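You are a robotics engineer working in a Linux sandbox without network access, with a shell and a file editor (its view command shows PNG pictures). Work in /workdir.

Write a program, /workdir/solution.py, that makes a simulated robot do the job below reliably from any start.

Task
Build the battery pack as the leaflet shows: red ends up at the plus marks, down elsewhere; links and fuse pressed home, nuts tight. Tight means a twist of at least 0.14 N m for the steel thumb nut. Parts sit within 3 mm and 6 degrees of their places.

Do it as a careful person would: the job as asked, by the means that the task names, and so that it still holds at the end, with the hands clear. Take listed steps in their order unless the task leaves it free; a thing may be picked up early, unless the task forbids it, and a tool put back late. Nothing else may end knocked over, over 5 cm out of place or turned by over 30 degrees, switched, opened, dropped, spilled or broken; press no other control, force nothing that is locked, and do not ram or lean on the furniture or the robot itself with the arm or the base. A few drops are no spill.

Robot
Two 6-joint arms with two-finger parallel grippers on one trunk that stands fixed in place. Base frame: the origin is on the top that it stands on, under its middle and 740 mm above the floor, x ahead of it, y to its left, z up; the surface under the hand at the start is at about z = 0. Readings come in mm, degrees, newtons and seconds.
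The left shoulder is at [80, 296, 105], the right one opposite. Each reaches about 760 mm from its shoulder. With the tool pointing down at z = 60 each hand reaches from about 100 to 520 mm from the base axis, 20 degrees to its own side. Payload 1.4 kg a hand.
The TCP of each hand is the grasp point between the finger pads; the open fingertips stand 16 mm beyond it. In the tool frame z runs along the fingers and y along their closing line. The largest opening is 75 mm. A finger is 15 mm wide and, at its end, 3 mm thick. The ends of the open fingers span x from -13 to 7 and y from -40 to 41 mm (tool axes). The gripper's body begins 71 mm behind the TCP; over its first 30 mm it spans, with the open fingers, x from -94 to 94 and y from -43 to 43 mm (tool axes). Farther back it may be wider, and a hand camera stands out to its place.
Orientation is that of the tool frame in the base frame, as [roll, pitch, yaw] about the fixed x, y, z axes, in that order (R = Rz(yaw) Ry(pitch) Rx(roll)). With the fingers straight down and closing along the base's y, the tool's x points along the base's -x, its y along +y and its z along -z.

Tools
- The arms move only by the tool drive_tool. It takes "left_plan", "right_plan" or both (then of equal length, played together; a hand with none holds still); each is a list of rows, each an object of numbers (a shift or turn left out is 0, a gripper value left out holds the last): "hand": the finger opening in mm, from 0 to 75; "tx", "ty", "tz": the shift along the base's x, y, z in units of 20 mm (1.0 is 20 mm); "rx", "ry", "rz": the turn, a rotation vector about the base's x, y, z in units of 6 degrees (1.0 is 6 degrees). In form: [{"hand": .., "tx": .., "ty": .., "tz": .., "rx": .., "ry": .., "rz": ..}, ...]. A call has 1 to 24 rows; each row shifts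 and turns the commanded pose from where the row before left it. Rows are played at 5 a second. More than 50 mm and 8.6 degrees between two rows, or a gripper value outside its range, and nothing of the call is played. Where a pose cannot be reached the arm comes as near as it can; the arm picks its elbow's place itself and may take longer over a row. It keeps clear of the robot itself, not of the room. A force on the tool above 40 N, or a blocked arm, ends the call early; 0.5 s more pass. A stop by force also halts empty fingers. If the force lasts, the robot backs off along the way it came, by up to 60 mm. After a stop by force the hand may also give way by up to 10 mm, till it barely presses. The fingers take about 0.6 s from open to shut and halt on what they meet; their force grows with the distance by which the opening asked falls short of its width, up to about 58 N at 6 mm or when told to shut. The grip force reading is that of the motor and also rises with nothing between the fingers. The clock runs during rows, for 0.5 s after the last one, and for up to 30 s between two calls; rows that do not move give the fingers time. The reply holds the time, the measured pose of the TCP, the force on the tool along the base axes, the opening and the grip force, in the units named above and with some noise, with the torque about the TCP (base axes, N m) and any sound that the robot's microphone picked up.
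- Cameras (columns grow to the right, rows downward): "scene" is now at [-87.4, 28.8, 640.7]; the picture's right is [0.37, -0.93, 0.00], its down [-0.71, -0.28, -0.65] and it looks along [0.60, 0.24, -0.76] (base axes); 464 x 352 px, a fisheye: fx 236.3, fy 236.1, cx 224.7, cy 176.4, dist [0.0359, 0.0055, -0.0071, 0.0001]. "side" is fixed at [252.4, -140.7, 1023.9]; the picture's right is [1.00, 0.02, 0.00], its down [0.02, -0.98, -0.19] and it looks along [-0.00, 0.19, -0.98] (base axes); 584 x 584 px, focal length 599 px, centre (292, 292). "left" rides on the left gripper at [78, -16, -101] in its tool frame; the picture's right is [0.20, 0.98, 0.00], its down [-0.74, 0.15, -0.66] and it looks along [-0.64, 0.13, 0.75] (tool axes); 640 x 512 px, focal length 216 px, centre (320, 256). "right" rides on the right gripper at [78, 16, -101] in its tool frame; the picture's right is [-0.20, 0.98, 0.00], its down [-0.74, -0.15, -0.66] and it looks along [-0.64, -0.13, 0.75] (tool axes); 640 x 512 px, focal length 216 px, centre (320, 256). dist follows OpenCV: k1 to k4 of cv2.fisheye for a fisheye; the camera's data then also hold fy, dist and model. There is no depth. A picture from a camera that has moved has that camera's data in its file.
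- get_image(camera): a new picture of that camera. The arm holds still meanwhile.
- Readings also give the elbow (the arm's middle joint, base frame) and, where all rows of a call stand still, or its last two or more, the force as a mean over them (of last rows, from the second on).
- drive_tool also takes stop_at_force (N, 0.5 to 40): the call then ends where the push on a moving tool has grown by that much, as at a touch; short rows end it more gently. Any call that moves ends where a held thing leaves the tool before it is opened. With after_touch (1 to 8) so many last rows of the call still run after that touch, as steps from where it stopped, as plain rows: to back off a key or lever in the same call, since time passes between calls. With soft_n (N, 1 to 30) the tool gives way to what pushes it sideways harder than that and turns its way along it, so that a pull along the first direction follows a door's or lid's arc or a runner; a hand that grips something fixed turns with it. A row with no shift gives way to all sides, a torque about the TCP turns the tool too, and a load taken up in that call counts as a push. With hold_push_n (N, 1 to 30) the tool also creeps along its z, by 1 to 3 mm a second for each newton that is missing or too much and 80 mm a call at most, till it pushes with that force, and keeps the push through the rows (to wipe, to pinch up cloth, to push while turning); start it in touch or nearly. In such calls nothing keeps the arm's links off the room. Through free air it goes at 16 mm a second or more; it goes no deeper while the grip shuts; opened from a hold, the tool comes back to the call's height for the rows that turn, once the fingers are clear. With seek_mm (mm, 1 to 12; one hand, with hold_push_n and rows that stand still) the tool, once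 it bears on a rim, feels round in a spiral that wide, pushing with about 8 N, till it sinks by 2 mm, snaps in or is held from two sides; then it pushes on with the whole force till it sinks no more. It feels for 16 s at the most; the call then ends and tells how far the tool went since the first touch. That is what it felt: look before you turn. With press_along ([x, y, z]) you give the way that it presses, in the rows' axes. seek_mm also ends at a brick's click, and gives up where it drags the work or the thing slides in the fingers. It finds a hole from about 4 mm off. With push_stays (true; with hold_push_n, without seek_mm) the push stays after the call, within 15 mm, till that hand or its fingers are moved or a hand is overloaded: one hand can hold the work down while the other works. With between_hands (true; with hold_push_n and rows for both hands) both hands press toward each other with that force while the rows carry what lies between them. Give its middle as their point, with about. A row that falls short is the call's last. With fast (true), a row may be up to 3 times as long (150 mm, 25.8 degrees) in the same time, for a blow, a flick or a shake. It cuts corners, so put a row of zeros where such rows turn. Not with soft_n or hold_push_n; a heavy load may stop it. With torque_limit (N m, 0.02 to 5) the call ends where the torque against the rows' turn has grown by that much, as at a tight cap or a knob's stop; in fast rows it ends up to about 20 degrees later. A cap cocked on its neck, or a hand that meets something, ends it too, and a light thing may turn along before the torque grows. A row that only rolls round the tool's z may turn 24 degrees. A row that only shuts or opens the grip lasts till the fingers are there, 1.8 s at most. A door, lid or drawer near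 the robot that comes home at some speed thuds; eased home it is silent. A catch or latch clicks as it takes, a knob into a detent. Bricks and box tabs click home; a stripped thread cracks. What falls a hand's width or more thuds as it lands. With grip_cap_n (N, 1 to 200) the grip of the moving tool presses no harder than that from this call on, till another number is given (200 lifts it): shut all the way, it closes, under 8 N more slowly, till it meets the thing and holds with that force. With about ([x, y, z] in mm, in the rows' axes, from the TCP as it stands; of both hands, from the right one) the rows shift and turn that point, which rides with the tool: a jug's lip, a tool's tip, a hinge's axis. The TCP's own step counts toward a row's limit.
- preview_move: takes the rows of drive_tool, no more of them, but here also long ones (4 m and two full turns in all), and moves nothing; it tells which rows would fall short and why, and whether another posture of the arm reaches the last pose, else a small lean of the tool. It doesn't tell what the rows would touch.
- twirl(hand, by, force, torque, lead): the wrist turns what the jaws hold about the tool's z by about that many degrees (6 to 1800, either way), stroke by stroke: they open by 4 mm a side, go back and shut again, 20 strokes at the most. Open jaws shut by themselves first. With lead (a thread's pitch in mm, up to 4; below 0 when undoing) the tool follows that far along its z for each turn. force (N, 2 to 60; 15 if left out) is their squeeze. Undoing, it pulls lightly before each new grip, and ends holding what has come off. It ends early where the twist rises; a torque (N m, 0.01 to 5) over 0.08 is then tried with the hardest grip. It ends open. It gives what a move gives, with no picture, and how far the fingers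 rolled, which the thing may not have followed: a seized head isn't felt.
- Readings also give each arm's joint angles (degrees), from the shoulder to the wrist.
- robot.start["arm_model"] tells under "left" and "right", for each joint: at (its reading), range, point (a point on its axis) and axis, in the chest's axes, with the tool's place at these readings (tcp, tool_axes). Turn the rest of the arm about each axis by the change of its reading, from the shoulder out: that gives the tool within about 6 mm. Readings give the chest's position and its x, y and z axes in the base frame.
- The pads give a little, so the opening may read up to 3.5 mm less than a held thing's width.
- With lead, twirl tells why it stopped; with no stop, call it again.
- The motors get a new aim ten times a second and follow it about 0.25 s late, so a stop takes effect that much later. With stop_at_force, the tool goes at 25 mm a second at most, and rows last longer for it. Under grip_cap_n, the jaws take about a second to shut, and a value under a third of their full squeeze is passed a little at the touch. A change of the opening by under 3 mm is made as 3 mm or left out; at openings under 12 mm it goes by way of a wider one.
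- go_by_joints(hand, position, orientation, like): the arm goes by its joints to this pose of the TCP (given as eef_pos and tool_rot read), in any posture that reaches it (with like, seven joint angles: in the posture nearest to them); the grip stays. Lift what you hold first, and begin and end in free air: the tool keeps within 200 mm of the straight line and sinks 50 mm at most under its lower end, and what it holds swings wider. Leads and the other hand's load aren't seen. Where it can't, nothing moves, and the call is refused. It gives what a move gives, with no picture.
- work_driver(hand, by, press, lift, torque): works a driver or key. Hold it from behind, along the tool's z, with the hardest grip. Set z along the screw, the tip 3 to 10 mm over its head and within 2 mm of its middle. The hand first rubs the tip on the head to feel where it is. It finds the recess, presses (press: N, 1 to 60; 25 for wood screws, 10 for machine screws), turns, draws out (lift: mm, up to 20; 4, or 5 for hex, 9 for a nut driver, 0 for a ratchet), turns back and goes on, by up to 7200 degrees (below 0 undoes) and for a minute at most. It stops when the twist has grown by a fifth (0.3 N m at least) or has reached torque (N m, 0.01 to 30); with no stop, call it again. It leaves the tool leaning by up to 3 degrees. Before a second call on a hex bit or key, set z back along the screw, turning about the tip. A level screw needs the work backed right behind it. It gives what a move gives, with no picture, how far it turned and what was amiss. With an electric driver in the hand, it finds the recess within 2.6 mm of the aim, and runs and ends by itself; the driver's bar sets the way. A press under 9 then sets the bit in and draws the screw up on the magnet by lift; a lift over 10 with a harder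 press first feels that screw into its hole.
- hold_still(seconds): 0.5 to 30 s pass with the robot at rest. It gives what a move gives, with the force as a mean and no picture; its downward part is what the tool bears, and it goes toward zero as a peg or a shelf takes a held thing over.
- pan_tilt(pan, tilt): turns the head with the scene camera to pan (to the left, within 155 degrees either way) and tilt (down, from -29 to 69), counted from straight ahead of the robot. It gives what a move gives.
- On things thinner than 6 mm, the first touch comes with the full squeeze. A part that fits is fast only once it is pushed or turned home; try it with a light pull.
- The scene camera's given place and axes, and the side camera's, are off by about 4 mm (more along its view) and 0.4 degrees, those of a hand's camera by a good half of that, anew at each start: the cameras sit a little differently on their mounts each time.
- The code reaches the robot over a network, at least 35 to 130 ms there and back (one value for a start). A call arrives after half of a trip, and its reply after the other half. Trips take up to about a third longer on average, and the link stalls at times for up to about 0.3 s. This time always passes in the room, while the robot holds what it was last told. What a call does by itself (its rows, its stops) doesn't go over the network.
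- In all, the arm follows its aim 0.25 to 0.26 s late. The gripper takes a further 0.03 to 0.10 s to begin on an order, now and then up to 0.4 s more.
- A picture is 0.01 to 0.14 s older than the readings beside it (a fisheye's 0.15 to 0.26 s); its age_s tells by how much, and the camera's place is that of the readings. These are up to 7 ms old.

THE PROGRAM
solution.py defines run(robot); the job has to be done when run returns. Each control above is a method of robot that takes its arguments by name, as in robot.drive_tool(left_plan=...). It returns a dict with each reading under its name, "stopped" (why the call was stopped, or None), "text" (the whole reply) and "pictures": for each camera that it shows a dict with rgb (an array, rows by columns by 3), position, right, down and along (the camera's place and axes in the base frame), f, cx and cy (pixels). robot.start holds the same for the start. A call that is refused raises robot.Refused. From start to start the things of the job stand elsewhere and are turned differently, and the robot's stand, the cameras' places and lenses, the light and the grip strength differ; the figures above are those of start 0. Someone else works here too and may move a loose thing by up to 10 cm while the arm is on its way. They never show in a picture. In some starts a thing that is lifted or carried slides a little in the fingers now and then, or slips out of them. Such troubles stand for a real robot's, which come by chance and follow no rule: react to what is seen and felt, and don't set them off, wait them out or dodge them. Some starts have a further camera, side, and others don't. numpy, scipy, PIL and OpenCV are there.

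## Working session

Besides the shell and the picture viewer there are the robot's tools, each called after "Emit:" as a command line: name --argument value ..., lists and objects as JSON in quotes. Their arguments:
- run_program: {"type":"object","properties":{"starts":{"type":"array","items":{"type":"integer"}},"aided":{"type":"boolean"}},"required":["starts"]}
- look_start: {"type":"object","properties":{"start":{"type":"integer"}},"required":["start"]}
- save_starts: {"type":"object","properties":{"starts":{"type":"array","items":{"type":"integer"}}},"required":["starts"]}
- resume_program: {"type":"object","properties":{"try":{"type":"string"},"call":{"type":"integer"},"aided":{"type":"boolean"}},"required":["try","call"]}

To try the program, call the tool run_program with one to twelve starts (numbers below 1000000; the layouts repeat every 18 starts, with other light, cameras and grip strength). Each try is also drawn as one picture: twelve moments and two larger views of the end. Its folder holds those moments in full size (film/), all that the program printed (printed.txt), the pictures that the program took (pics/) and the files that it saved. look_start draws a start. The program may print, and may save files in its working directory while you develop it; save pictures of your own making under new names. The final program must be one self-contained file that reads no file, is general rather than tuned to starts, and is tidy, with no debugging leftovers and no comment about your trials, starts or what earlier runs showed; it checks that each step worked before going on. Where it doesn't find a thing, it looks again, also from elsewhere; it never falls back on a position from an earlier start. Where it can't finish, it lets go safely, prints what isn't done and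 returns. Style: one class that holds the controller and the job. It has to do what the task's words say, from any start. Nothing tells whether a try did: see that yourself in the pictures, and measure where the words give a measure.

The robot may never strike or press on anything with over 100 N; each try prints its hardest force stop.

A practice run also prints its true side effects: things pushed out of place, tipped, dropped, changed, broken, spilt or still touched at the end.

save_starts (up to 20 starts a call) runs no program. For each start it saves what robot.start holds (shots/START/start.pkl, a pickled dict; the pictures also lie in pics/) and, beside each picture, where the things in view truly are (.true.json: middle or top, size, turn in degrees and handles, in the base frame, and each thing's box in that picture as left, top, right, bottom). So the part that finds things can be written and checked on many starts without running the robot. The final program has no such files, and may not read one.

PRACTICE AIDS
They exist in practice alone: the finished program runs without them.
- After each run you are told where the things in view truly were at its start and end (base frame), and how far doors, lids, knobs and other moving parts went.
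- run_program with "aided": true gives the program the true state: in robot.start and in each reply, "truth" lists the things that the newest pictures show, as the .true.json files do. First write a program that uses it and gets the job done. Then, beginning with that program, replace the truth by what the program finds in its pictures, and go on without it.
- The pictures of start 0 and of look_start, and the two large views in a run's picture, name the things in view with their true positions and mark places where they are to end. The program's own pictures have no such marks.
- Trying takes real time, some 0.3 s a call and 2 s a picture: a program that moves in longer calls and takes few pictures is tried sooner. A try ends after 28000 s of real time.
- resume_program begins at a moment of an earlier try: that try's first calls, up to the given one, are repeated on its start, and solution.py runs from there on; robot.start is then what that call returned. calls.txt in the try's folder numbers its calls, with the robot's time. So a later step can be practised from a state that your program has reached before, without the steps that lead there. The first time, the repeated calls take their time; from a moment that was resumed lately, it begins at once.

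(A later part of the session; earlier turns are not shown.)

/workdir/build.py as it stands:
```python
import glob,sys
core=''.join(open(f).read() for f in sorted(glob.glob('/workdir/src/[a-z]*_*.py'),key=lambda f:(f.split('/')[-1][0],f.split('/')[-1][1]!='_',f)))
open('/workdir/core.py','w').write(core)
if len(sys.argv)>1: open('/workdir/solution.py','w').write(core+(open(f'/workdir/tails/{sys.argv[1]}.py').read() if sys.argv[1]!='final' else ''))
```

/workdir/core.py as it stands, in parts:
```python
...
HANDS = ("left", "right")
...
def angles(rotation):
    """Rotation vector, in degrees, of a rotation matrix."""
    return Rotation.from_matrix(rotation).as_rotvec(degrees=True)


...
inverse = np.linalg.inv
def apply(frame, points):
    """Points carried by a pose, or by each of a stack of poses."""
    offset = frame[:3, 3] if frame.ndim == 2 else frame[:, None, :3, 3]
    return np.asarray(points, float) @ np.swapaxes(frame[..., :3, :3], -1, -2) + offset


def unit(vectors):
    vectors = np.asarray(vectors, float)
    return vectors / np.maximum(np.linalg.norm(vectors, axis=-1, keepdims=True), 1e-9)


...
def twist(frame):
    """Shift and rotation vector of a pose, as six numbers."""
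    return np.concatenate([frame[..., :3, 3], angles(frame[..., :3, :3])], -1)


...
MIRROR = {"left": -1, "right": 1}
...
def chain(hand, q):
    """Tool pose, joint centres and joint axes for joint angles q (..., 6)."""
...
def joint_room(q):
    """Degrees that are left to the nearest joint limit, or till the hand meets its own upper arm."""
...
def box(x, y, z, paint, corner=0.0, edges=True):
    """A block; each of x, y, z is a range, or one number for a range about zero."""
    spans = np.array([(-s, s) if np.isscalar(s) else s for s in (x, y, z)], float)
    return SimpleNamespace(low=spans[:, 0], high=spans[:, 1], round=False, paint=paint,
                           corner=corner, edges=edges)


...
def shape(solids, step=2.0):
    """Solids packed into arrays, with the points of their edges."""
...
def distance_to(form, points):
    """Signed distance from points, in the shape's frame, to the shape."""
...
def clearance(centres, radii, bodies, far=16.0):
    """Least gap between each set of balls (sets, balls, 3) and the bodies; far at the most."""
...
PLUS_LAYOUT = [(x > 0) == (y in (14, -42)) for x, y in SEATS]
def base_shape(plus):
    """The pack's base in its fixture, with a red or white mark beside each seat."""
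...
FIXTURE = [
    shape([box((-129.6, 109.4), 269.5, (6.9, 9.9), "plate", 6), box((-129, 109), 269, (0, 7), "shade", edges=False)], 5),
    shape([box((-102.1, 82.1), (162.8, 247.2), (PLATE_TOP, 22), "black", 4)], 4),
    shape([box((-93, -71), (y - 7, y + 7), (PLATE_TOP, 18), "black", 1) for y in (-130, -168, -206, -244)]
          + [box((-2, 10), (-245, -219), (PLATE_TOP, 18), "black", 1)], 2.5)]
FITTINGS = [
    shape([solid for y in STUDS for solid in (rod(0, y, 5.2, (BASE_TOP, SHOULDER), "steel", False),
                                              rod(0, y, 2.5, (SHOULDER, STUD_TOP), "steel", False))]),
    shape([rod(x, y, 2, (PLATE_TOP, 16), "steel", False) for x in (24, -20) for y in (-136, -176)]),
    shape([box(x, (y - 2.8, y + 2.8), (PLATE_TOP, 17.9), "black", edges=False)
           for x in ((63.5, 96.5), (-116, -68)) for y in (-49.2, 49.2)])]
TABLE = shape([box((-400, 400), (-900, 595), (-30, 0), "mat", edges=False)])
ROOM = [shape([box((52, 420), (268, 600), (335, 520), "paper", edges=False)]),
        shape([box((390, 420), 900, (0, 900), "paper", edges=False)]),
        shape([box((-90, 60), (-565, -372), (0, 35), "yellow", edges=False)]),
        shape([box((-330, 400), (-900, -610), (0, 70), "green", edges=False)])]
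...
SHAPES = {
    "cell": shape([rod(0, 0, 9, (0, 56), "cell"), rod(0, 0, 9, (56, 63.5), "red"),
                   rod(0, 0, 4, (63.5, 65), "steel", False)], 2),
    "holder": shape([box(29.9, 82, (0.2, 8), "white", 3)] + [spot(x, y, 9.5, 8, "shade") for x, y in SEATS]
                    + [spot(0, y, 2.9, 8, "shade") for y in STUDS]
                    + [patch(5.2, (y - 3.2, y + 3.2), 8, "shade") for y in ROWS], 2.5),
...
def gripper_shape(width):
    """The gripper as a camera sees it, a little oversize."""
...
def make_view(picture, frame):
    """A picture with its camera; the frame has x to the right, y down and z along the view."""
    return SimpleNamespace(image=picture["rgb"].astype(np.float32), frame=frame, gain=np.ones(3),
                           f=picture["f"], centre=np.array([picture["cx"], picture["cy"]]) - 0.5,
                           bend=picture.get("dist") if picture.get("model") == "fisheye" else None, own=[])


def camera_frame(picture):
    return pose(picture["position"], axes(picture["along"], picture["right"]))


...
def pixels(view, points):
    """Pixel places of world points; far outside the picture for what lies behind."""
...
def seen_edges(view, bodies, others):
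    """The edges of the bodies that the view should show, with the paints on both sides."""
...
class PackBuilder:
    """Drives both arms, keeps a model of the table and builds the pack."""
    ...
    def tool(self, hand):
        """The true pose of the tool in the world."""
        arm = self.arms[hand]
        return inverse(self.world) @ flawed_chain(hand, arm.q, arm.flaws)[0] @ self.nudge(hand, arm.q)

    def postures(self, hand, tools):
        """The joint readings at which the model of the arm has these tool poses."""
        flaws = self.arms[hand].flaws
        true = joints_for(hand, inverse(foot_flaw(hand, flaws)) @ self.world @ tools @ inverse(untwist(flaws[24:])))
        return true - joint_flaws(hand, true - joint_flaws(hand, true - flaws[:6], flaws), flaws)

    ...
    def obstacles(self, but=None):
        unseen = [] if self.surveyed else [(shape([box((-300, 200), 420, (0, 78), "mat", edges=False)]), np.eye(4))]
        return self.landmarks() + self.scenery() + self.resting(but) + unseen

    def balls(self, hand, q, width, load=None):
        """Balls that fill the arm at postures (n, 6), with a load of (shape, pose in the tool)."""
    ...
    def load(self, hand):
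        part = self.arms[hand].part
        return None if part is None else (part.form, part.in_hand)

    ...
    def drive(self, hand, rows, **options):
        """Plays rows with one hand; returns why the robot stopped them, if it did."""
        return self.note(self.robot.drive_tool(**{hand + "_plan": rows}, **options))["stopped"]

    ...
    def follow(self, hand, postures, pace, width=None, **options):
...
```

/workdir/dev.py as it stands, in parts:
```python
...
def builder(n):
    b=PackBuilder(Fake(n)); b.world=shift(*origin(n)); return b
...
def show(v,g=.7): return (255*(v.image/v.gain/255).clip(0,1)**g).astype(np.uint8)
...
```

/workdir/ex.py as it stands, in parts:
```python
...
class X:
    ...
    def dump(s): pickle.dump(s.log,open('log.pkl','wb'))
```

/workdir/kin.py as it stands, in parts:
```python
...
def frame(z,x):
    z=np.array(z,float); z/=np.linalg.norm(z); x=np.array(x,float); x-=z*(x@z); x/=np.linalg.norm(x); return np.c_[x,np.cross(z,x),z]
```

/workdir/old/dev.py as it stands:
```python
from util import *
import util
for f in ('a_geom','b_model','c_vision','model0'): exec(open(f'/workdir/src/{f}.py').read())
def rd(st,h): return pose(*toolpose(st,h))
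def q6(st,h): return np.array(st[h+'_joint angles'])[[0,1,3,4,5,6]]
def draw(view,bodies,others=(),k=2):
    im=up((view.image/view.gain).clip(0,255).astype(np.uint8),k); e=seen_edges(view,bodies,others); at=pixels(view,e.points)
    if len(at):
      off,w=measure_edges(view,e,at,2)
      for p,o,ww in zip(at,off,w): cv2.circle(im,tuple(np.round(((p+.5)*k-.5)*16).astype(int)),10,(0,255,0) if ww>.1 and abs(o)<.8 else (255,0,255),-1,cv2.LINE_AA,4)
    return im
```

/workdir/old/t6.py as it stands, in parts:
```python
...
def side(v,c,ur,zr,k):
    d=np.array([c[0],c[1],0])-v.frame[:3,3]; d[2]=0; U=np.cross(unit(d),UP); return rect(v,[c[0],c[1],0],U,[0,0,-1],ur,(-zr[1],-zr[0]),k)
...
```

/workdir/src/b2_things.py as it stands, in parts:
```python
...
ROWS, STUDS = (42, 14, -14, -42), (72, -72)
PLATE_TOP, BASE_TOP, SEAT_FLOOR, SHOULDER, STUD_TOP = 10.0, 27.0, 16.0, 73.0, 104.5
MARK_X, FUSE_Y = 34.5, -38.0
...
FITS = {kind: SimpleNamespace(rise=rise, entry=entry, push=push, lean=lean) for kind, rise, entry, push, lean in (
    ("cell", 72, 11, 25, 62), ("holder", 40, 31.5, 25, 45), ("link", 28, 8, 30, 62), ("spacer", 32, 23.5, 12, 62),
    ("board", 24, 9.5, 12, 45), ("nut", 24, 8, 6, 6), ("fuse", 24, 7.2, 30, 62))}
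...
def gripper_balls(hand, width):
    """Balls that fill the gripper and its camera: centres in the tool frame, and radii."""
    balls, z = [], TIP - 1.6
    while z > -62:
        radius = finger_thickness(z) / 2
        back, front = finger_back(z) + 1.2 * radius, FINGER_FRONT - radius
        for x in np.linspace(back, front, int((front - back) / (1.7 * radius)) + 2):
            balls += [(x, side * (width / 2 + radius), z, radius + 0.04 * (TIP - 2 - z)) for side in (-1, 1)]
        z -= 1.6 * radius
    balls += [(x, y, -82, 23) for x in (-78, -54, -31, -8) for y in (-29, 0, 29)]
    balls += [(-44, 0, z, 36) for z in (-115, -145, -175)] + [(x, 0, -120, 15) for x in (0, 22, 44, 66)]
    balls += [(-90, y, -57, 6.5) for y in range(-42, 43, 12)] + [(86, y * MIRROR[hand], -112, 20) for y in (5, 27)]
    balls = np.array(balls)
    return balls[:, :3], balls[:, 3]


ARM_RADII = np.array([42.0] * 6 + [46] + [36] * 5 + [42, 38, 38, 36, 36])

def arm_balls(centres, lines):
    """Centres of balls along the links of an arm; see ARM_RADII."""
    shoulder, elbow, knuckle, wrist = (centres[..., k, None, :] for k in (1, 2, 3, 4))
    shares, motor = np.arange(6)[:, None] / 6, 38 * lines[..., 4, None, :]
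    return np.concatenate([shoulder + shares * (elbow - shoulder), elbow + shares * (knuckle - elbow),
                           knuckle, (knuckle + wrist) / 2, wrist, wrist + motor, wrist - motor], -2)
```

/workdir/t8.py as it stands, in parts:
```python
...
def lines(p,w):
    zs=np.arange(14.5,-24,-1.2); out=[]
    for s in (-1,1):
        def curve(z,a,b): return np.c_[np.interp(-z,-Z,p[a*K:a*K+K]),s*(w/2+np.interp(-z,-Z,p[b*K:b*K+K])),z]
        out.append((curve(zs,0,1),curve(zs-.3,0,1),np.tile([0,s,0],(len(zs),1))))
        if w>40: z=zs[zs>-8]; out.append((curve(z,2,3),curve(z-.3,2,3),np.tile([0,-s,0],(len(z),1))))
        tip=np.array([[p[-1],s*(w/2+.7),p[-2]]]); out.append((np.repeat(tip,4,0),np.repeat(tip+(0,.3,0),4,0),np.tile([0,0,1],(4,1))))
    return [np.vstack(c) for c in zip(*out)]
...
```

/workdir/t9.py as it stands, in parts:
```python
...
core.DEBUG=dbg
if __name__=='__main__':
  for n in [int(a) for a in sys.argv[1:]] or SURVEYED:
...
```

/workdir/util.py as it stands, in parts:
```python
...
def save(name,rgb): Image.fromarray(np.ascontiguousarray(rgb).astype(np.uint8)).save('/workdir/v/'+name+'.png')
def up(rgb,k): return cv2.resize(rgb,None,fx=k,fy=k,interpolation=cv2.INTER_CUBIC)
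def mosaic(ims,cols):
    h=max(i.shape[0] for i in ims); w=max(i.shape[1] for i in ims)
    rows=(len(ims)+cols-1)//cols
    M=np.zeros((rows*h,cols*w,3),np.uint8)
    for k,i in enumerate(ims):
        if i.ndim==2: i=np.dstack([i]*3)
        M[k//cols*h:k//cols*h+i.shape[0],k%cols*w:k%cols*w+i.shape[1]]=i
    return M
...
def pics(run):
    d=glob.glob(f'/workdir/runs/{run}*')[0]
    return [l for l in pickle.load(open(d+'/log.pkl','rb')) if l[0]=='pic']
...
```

View /workdir/runs/014_start1/film.png

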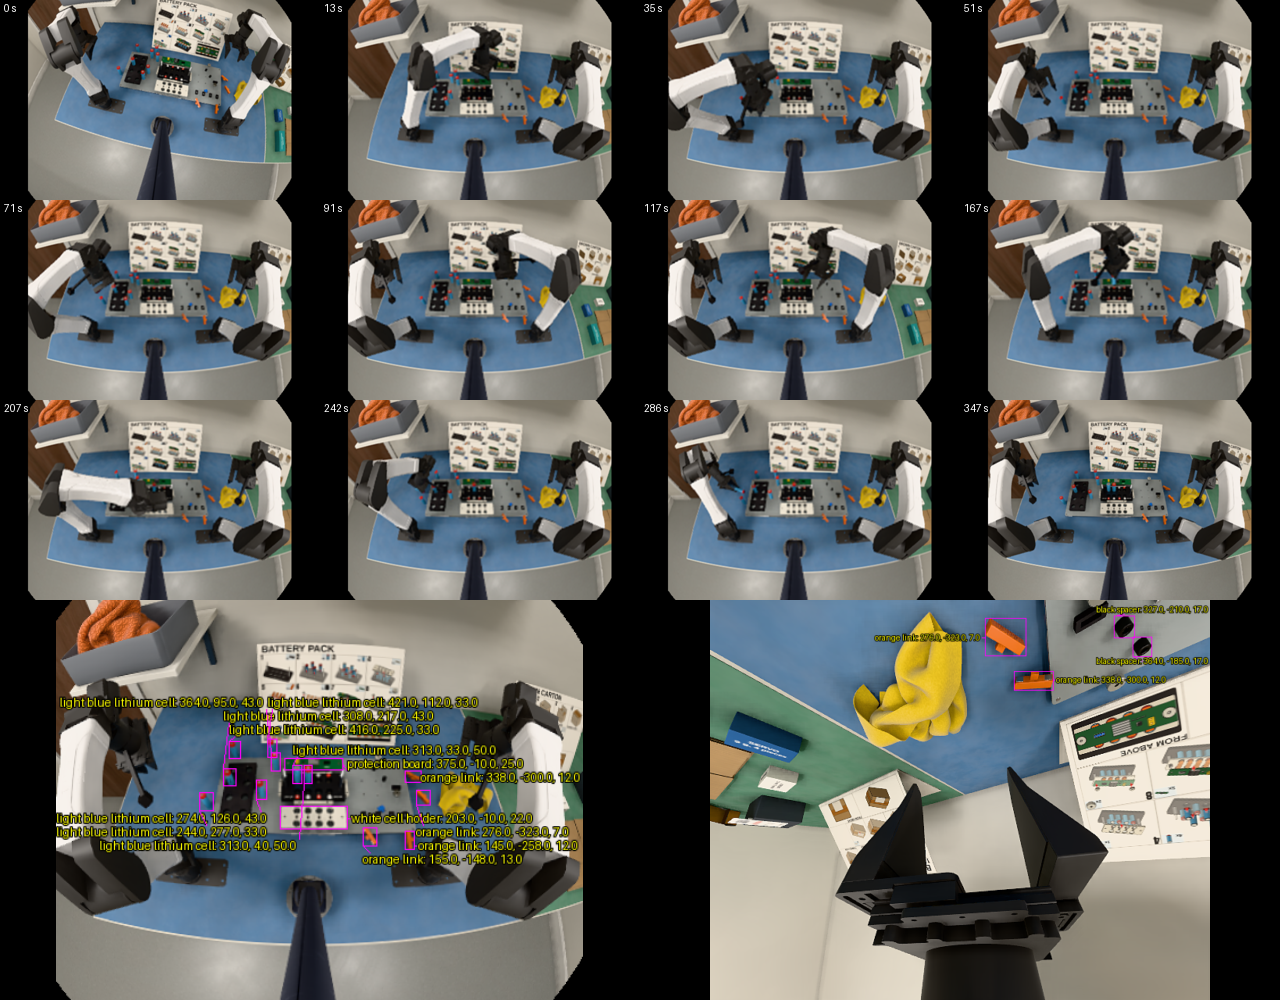

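```bash
cd /workdir && cat > lk.py <<'E'
"""python lk.py run_dir pic pic ... : crops of looks with model overlay -> v/tmp.png"""
from dev import *
import sys
def looks(d):
    out={}
    f=open(glob.glob(f'/workdir/runs/{d}*')[0]+'/looks.pkl','rb')
    while True:
        try: v=pickle.load(f)
        except EOFError: return out
        out[v.pic]=v
def get(d,k,cache={}):
    if d not in cache: cache[d]=looks(d)
    v=cache[d][k]; D=glob.glob(f'/workdir/runs/{d}*')[0]
    v.image=np.array(Image.open(glob.glob(f'{D}/pics/{v.n:03d}_{v.hand}.png')[0]).convert('RGB')).astype(np.float32)
    v.own=[(gripper_shape(round(v.width)),v.tool)]; v.bodies=[(SHAPES[a],f) for a,f in v.parts]
    v.load=[(SHAPES[v.held[0]],v.tool@v.held[1])] if v.held else []
    v.marks=[(f,np.eye(4)) for f in [base_shape(PLUS_LAYOUT)]+FIXTURE]; v.table=[(TABLE,np.eye(4))]+[(f,np.eye(4)) for f in FITTINGS]
    return v
def draw(v,crop=None,k=2):
    im=up(show(v,.8),k); e=seen_edges(v,v.marks+v.bodies+v.load,v.table)
    for p in pixels(v,e.points): cv2.circle(im,(int((p[0]+.5)*k),int((p[1]+.5)*k)),1,(0,255,0),-1)
    if crop:
        c=pixels(v,apply(v.tool,(0,0,18))); x,y=(int(np.clip(a-crop,0,m-2*crop)*k) for a,m in zip(c,(640,512))); im=im[y:y+2*crop*k,x:x+2*crop*k]
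    im=np.ascontiguousarray(im); cv2.putText(im,str(v.pic),(3,14),0,.5,(255,255,0),1); return im
if __name__=='__main__':
    crop=int(os.environ.get('C',100)); k=int(os.environ.get('Z',2))
    ims=[draw(get(sys.argv[1],int(a)),crop,k) for a in sys.argv[2:]]
    save('tmp',mosaic(ims,min(len(ims),int(os.environ.get('COLS',3)))))
E
python lk.py 014 37 38 42 44 48 49; cp v/tmp.png v/tmp2.png; C=0 Z=1 COLS=2 python lk.py 014 48 49
```

```text
Traceback (most recent call last):
  File "/workdir/lk.py", line 27, in <module>
    ims=[draw(get(sys.argv[1],int(a)),crop,k) for a in sys.argv[2:]]
              ~~~^^^^^^^^^^^^^^^^^^^^
  File "/workdir/lk.py", line 14, in get
    v.image=np.array(Image.open(glob.glob(f'{D}/pics/{v.n:03d}_{v.hand}.png')[0]).convert('RGB')).astype(np.float32)
                                ~~~~~~~~~~~~~~~~~~~~~~~~~~~~~~~~~~~~~~~~~~~~~^^^
IndexError: list index out of range
Traceback (most recent call last):
  File "/workdir/lk.py", line 27, in <module>
    ims=[draw(get(sys.argv[1],int(a)),crop,k) for a in sys.argv[2:]]
              ~~~^^^^^^^^^^^^^^^^^^^^
  File "/workdir/lk.py", line 14, in get
    v.image=np.array(Image.open(glob.glob(f'{D}/pics/{v.n:03d}_{v.hand}.png')[0]).convert('RGB')).astype(np.float32)
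                                ~~~~~~~~~~~~~~~~~~~~~~~~~~~~~~~~~~~~~~~~~~~~~^^^
IndexError: list index out of range
```

View /workdir/v/tmp2.png

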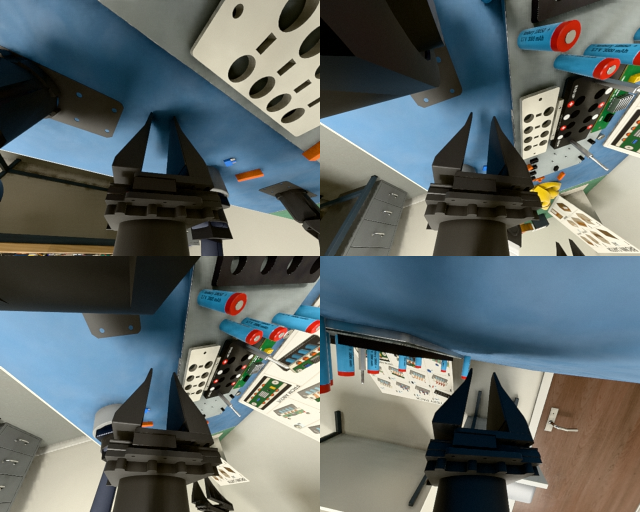

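View /workdir/v/tmp.png

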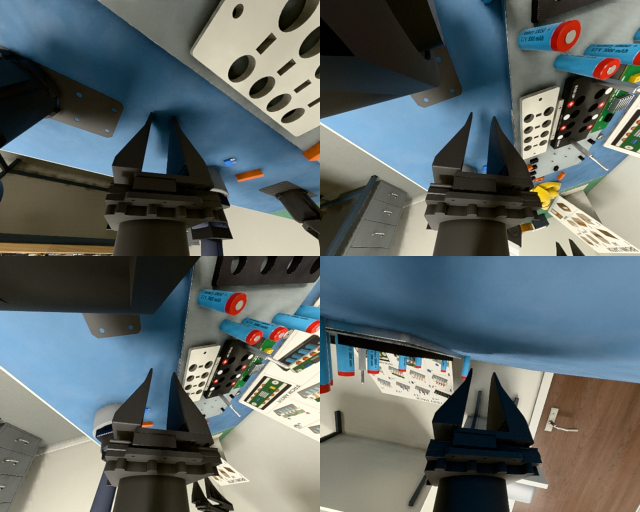

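```bash
cd /workdir && ls runs/014_start1/pics | grep png | tr '\n' ' '; grep get_image runs/014_start1/calls.txt | cut -d' ' -f1 | tr '\n' ' '; df -h /workdir | tail -1; du -sh runs
```

```text
000_left.png 000_right.png 000_scene.png 000_side.png 002_scene.png 009_left.png 011_left.png 014_left.png 016_left.png 020_left.png 023_left.png 026_left.png 029_left.png 035_left.png 038_left.png 040_left.png 048_right.png 051_right.png 053_right.png 056_right.png 058_right.png 061_right.png 065_right.png 067_right.png 070_right.png 075_left.png 087_left.png 089_left.png 092_left.png 094_left.png 097_left.png 104_left.png 113_left.png 116_left.png 120_left.png 130_left.png 134_left.png 137_left.png 139_left.png 144_left.png 148_left.png 153_left.png 155_left.png 159_left.png 162_left.png 165_left.png 173_left.png 179_left.png 187_left.png 189_left.png 194_left.png 199_left.png 210_left.png 213_left.png 2 7 9 11 13 16 18 20 22 26 28 30 35 37 39 41 43 45 48 50 52 56 67 69 72 74 76 83 90 93 96 106 109 112 114 118 122 126 128 131 134 136 144 150 157 159 163 168 178 181 /dev/vda        252G  2.8G   79G   4% /
1.3G	runs
```

```bash
cd /workdir && python - <<'E'
s=open('lk.py').read()
s=s.replace("glob.glob(f'{D}/pics/{v.n:03d}_{v.hand}.png')[0]","[f for f in sorted(glob.glob(f'{D}/pics/*.png'),key=lambda f:int(os.path.basename(f).split('_')[0])) if '/000_' not in f][k-1]")
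open('lk.py','w').write(s)
E
python lk.py 014 37 38 42 44 48 49; cp v/tmp.png v/tmp2.png; C=0 Z=1 COLS=2 python lk.py 014 48 49
```

```text
(no output)
```

View /workdir/v/tmp2.png

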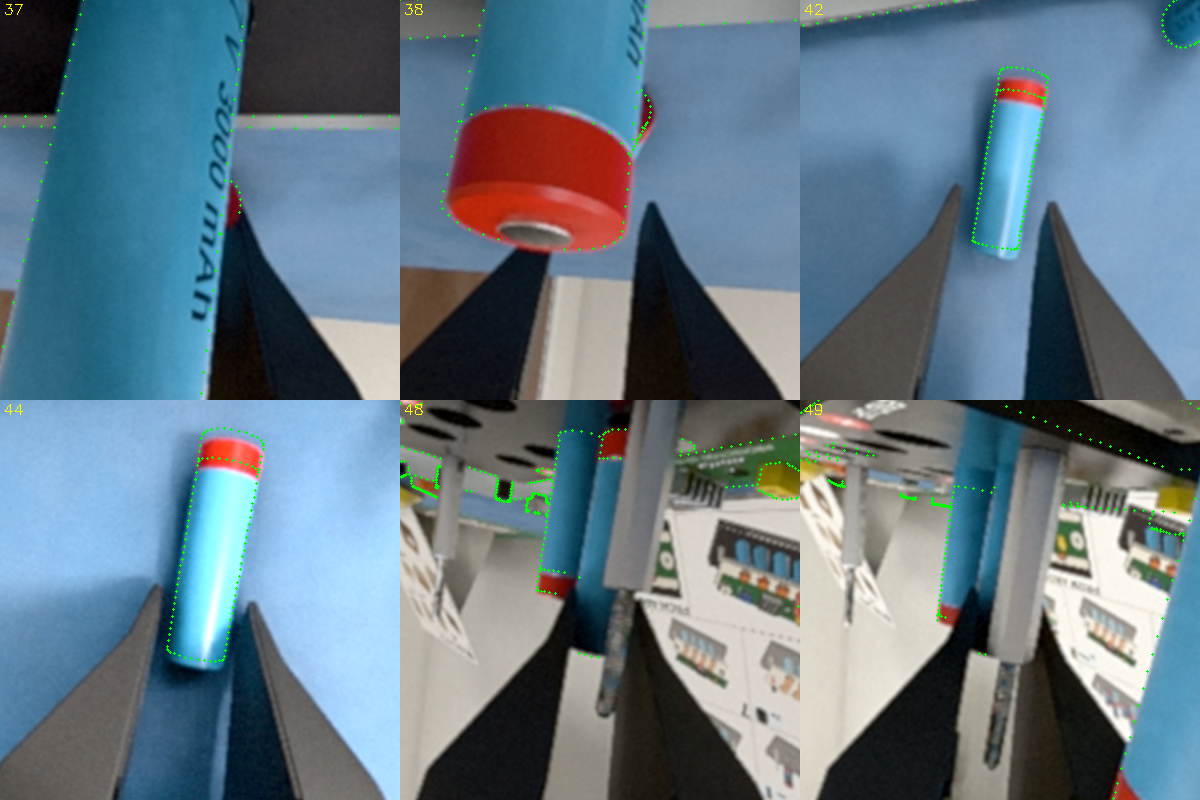

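View /workdir/v/tmp.png

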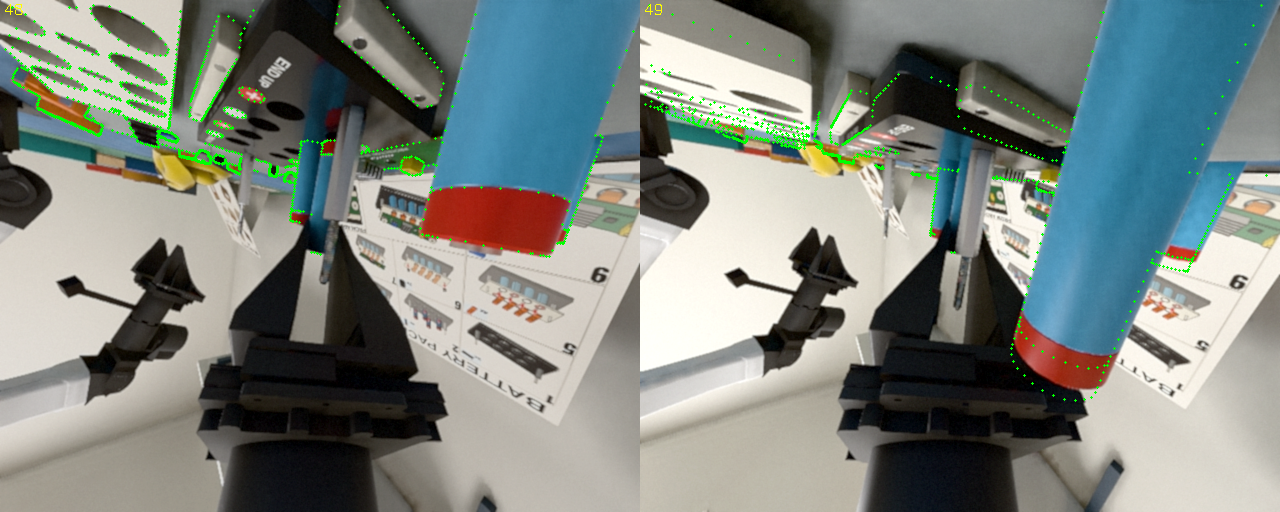

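```bash
cd /workdir && cat > t21.py <<'E'
from lk import *
st=pickle.load(open('runs/014_start1/ck/159.pkl','rb')); b=builder(1); vars(b).update(st)
for k in (47,48,49,50):
    v=get('014',k); q=b.postures('left',v.tool); c,r=b.balls('left',q[None],v.width); 
    gs=[(round(float(clearance(c,r,[x])[0]),1),i) for i,x in enumerate(b.obstacles())]
    print(k,q,joint_room(q),sorted(gs)[:3])
print(b.arms['left'].flaws)
E
python t21.py; cat > tails/peek.py <<'E'

import sys; sys.path.insert(0,'/workdir')
from devlog import *
@logged
def run(robot):
    print(robot.start['text'])
    for cam in ('scene','side','right'):
        try: robot.get_image(camera=cam)
        except Exception as e: print(e)
E
python build.py peek
```

```text
47 [ 39.3 -21.8 136.    4.8  72.1  -8.8] 31.99684094748406 [(16.0, 0), (16.0, 1), (16.0, 2)]
48 [ 40.  -16.2 145.   -9.   72.2  -9.5] 22.983232448519317 [(4.7, 5), (9.6, 17), (16.0, 0)]
49 [ 38.7 -15.6 155.2 -25.8  69.8  -9.8] 12.771965631244115 [(-6.0, 2), (1.6, 5), (6.1, 1)]
50 [ 38.2 -24.5 143.5   2.   70.9 -10.1] 24.479249810003125 [(7.6, 5), (16.0, 0), (16.0, 1)]
[ 0.5  0.4 -0.   1.3  0.1 -0.6  0.1  0.2  0.1 -0.  -0.3 -0.1  0.  -0.1  0.  -0.7 -0.3 -0.  11.   4.9 -2.   0.  -0.9 -0.  -0.5  0.5  1.8  0.1  0.  -0. ]
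```

Emit:
resume_program --try "014_start1" --call 14

```text
start 1: the program ran to its end; ended at 30 s after 3 calls; force stops 0; side effects: none; picture: runs/015_start1/film.png
truly, at the start (base frame, mm): light blue lithium cell middle [274.0, 126.0, 43.0], turned 48.0 degrees; light blue lithium cell middle [416.0, 225.0, 33.0], turned 57.0 degrees; light blue lithium cell middle [244.0, 277.0, 33.0], turned 98.0 degrees; light blue lithium cell middle [235.0, 143.0, 43.0], turned -4.0 degrees; light blue lithium cell middle [308.0, 217.0, 43.0], turned -90.0 degrees; light blue lithium cell middle [421.0, 112.0, 33.0], turned -39.0 degrees; light blue lithium cell middle [382.0, 131.0, 43.0], turned 67.0 degrees; light blue lithium cell middle [364.0, 95.0, 43.0], turned -178.0 degrees; white cell holder middle [203.0, -10.0, 22.0], turned -90.0 degrees; black spacer middle [364.0, -185.0, 17.0], turned -90.0 degrees; black spacer middle [327.0, -210.0, 17.0], turned -135.0 degrees; protection board middle [375.0, -10.0, 25.0], turned -90.0 degrees; orange link middle [155.0, -148.0, 13.0], turned -180.0 degrees; orange link middle [338.0, -300.0, 12.0], turned -110.0 degrees; orange link middle [276.0, -323.0, 7.0], turned -56.0 degrees; orange link middle [145.0, -258.0, 12.0], turned -177.0 degrees
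truly, at the end (base frame, mm): light blue lithium cell middle [274.0, 126.0, 43.0], turned 48.0 degrees; light blue lithium cell middle [416.0, 225.0, 33.0], turned 57.0 degrees; light blue lithium cell middle [244.0, 277.0, 33.0], turned 98.0 degrees; light blue lithium cell middle [235.0, 143.0, 43.0], turned -4.0 degrees; light blue lithium cell middle [308.0, 217.0, 43.0], turned -90.0 degrees; light blue lithium cell middle [421.0, 112.0, 33.0], turned -39.0 degrees; light blue lithium cell middle [382.0, 131.0, 43.0], turned 67.0 degrees; light blue lithium cell middle [364.0, 95.0, 43.0], turned -178.0 degrees; white cell holder middle [203.0, -10.0, 22.0], turned -90.0 degrees; black spacer middle [364.0, -185.0, 17.0], turned -90.0 degrees; black spacer middle [327.0, -210.0, 17.0], turned -135.0 degrees; protection board middle [375.0, -10.0, 25.0], turned -90.0 degrees; orange link middle [155.0, -148.0, 13.0], turned -180.0 degrees; orange link middle [338.0, -300.0, 12.0], turned -110.0 degrees; orange link middle [276.0, -323.0, 7.0], turned -56.0 degrees; orange link middle [145.0, -258.0, 12.0], turned -177.0 degrees
calls 3 pics 3 sim 0 cpu 0 wait 2
```

```bash
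cd /workdir && grep -i "left\|stop" runs/015_start1/out.txt; ls runs/015_start1/pics; python - <<'E'
from util import *
fs=sorted(glob.glob('runs/015_start1/pics/*scene.png'))[-1:]+sorted(glob.glob('runs/015_start1/pics/*side.png'))[-1:]
save('tmp',mosaic([up(np.array(Image.open(f).convert('RGB')),1.5 if 'scene' in f else 1) for f in fs],2))
E
```

```text
left_eef_pos: [232.7, 321.7, 145.9]
left_tool_rot: [179.6, -1.4, -130.0]
left_ft_force: [0.6, -0.4, -0.8]
left_torque: [-0.03, 0.05, 0.02]
left_width: 73.7
left_finger_force: 0.0
left_joint angles: [-15.8, -12.4, 0.0, 111.1, 82.7, 89.6, 34.3]
left_elbow: [25.1, 290.0, 363.1]
left joints allow a turn about the tool's z of: [170.0, -80.0]
the left forearm leant on something, up to 42 N
stops so far: 1
stopped in row 22 (left hand): the arm was blocked; the commanded pose is now the measured one
020_scene.json
020_scene.png
021_side.json
021_side.png
022_right.json
022_right.png
```

View /workdir/v/tmp.png

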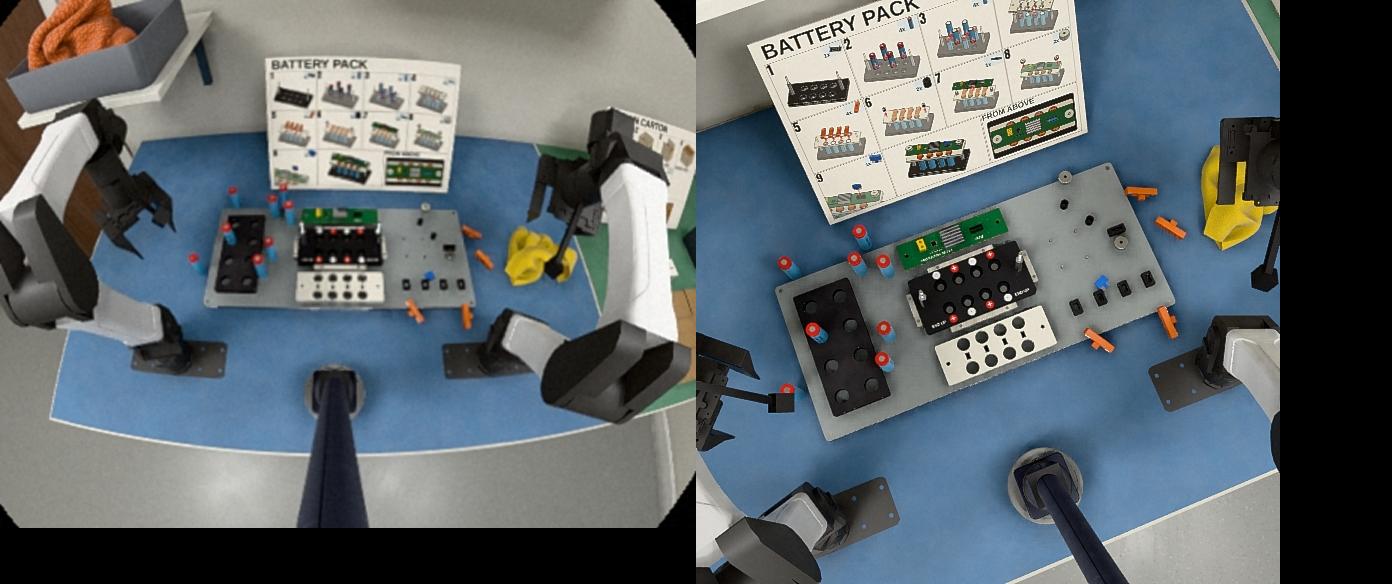

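```bash
cd /workdir && cat > t21.py <<'E'
from lk import *
st=pickle.load(open('runs/014_start1/ck/159.pkl','rb')); b=builder(1); vars(b).update(st)
q=np.array([-15.8,-12.4,111.1,82.7,89.6,34.3]); c,r=b.balls('left',q[None],74)
d=distance_to(ROOM[0],c[0])-r; print(d.min(),c[0][d.argmin()],r[d.argmin()],twist(b.world))
for k in (5,6,7): v=get('014',k); print(k,v.n,b.postures('left',v.tool))
p=json.load(open('runs/015_start1/pics/020_scene.json')); p['rgb']=np.array(Image.open('runs/015_start1/pics/020_scene.png').convert('RGB'))
v=make_view(p,inverse(b.world)@camera_frame(p)); K=4; im=up(p['rgb'],K)
S=shape([box((55,400),(272,600),(338,360),'paper')],6)
for u in pixels(v,S.points): cv2.circle(im,tuple(((u+.5)*K).astype(int)),2,(0,255,0),-1)
for x,rr in zip(c[0][-15:],r[-15:]):
    u=pixels(v,x); cv2.circle(im,tuple(((u+.5)*K).astype(int)),int(rr*v.f*K/np.linalg.norm(x-v.frame[:3,3])),(255,0,255),1)
save('tmp',im[:900,:900])
E
python t21.py
```

```text
14.496569589495444 [  8.5 377.5 309.4] 36.0 [298.2  -6.5   0.   -0.    0.   -0.4]
5 13 [20.2  8.3 96.1 74.  93.6 78.1]
6 16 [-15.3  -6.8 110.7  81.9  89.3  34.5]
7 18 [ 54.4 -19.  121.1  76.5  91.   33.8]
```

View /workdir/v/tmp.png

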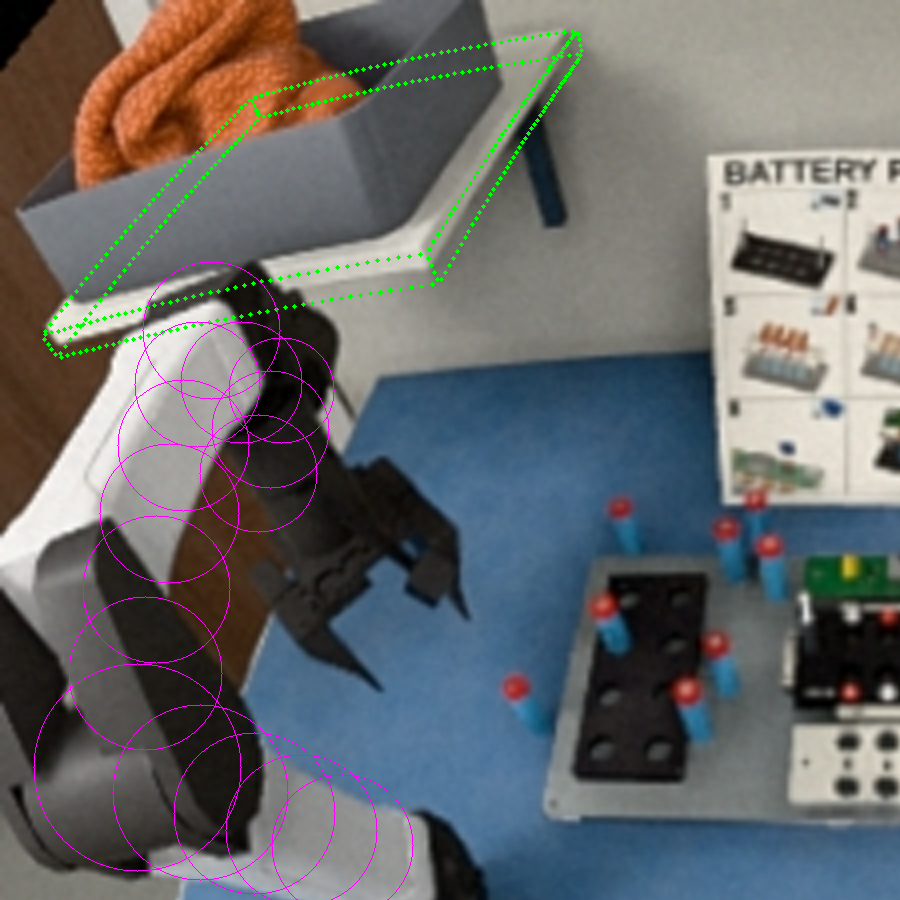

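```bash
cd /workdir && python - <<'E'
s=open('src/b2_things.py').read()
a=s.index('ARM_RADII =')
s=s[:a]+'''ARM_RADII = np.array([42.0] * 6 + [50] + [40] * 5 + [44, 40, 38, 36, 42, 40, 38])


def arm_balls(centres, lines):
    """Centres of balls along the links of an arm; see ARM_RADII. The forearm and the wrist are cranked."""
    shoulder, elbow, knuckle, wrist = (centres[..., k, None, :] for k in (1, 2, 3, 4))
    shares, hinge = np.arange(6)[:, None] / 6, lines[..., 2, None, :]
    crank, outward = np.cross(unit(knuckle - elbow), hinge), np.cross(unit(wrist - knuckle), hinge)
    forearm = elbow + shares * (knuckle - elbow) + np.array([0, 44, 38, 28, 18, 9])[:, None] * crank
    return np.concatenate([shoulder + shares * (wrist * 0 + elbow - shoulder), forearm, knuckle, (knuckle + wrist) / 2, wrist,
                           wrist - 15 * outward, wrist + 56 * outward, (knuckle + wrist) / 2 + 48 * outward,
                           knuckle + 22 * outward], -2)
'''
s=s.replace("(wrist * 0 + elbow - shoulder)","(elbow - shoulder)")
open('src/b2_things.py','w').write(s)
E
python build.py; cat > t21.py <<'E'
from lk import *
st=pickle.load(open('runs/014_start1/ck/159.pkl','rb')); b=builder(1); vars(b).update(st)
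def ov(v,hand,q,w,K,size):
    c,r=b.balls(hand,q[None],w); im=up(show(v,.6),K)
    for x,rr in zip(c[0],r):
        if rr>12:
            u=pixels(v,x); cv2.circle(im,tuple(((u+.5)*K).astype(int)),int(rr*v.f*K/(np.linalg.norm(x-v.frame[:3,3]) if v.bend else ((x-v.frame[:3,3])@v.frame[:3,2])**.75*np.linalg.norm(x-v.frame[:3,3])**.25)),(255,0,255),1)
    u=np.clip((pixels(v,c[0][-6])*K).astype(int)-size//2,0,None); return im[u[1]:u[1]+size,u[0]:u[0]+size]
ims=[]
q=np.array([-15.8,-12.4,111.1,82.7,89.6,34.3])
p=json.load(open('runs/015_start1/pics/020_scene.json')); p['rgb']=np.array(Image.open('runs/015_start1/pics/020_scene.png').convert('RGB'))
v=make_view(p,inverse(b.world)@camera_frame(p)); ims.append(ov(v,'left',q,74,3,500)); c,r=b.balls('left',q[None],74); print((distance_to(ROOM[0],c[0])-r).min())
for k in (47,50):
    v=get('014',k); ims.append(ov(v,'right',b.postures('right',v.other[0]),74,2,500))
b=builder(0); p=b.robot.start['pictures']['side']; v=make_view(p,inverse(b.world)@camera_frame(p))
for h in HANDS: ims.append(ov(v,h,b.arms[h].q,74,2,500))
save('tmp',mosaic(ims,3))
E
python t21.py
```

```text
-7.48355874434867
```

View /workdir/v/tmp.png

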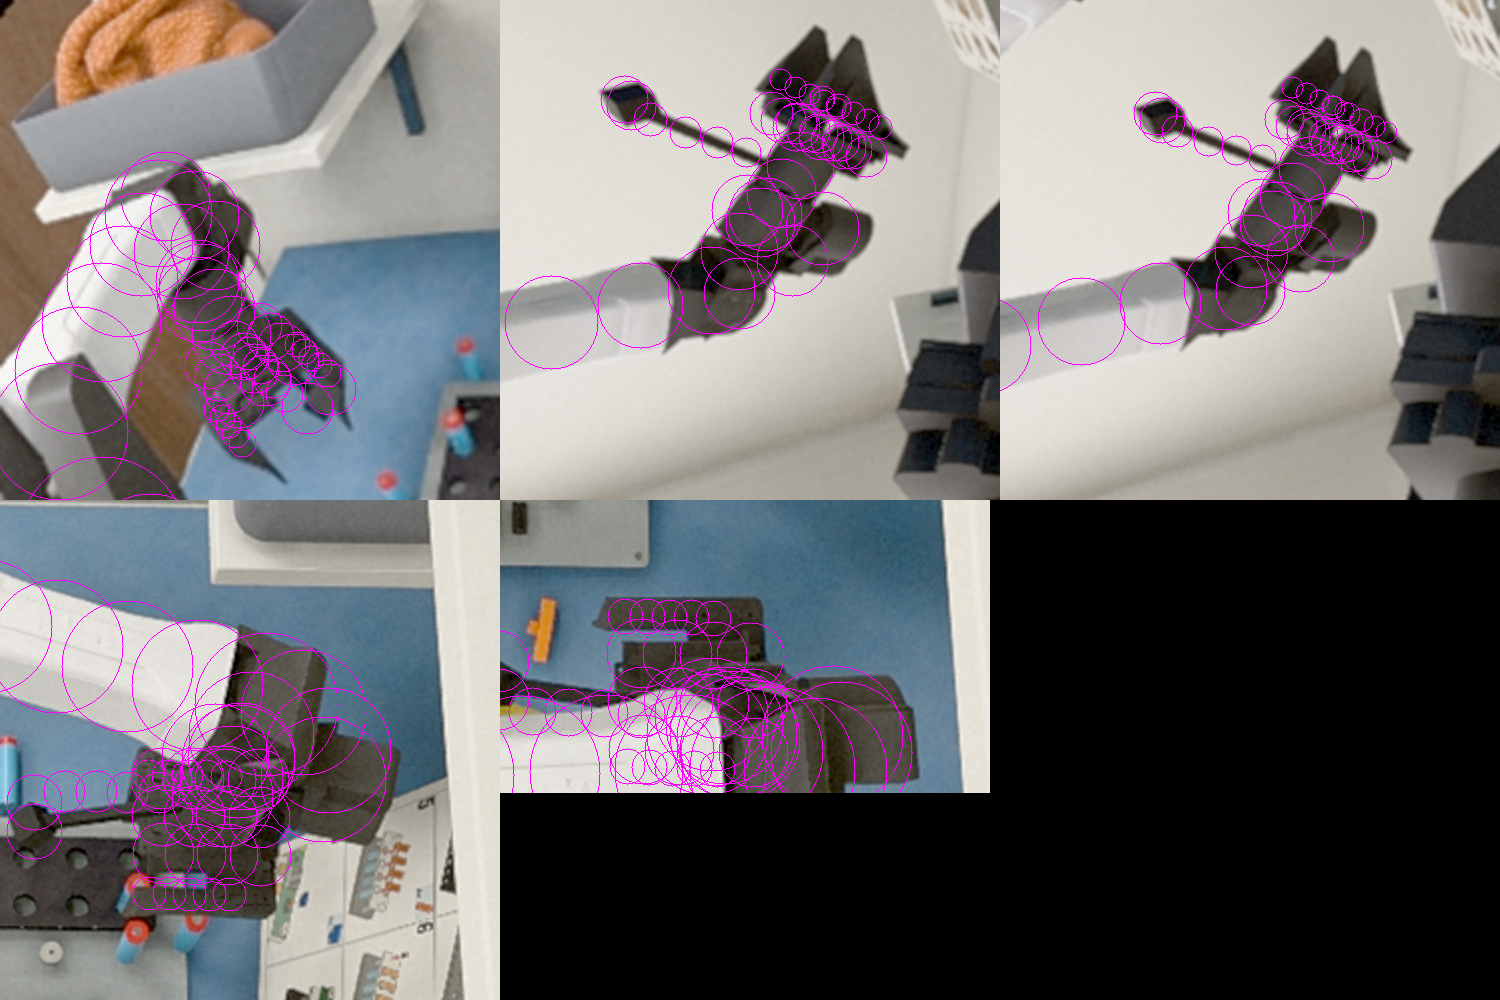

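```bash
cd /workdir && python - <<'E'
s=open('src/b2_things.py').read()
s=s.replace("[44, 40, 38, 36, 42, 40, 38])","[44, 40, 38, 42, 38, 40, 38])").replace("wrist - 15 * outward, wrist + 56 * outward,","wrist + 56 * outward, wrist + 76 * outward,")
s=s.replace("[(x, 0, -120, 15) for x in (0, 22, 44, 66)]","[(x, (x + 44) / 8 * MIRROR[hand], -120, 13) for x in (0, 20, 40, 60)]")
s=s.replace("for y in range(-42, 43, 12)]","for y in np.linspace(-1, 1, 9) * max(42, width / 2 + 16)]")
s=s.replace("PLATE_TOP, BASE_TOP, SEAT_FLOOR, SHOULDER, STUD_TOP = 10.0, 27.0, 16.0,","PLATE_TOP, BASE_TOP, SEAT_FLOOR, SHOULDER, STUD_TOP = 10.0, 27.0, 17.0,").replace('("cell", 72, 11,','("cell", 72, 10,')
open('src/b2_things.py','w').write(s)
E
cat > tails/fric.py <<'E'

import sys; sys.path.insert(0,'/workdir')
from devlog import *
@logged
def run(robot):
    b=PackBuilder(robot); h='right'; a=b.arms[h]; b.surveyed=True
    b.follow(h,[np.array([25,15,95,60,90,0.])],30); q0=a.q.copy(); cmd=q0.copy(); log=[]
    def step(d):
        nonlocal cmd
        A,B=chain(h,np.array([cmd,cmd+d]))[0]; s=np.r_[B[:3,3]-A[:3,3],angles(B[:3,:3]@A[:3,:3].T)]/np.repeat([20,6],3); cmd=cmd+d
        b.drive(h,[dict(zip(("tx","ty","tz","rx","ry","rz"),s.tolist()))]); log.append((cmd-q0,a.q-q0))
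    w=np.array([1,-1,1,1,1,1.])
    for d in [.12]*12+[-.12]*18+[.12]*14+[1.5,-1.5,1.5,-1.5,.3,.3,.3,.3,0,0,4,-4,4,-.5,-.5,0]: step(d*w)
    pickle.dump(log,open('log.pkl','wb'))
E
python build.py fric
```

```text
(no output)
```

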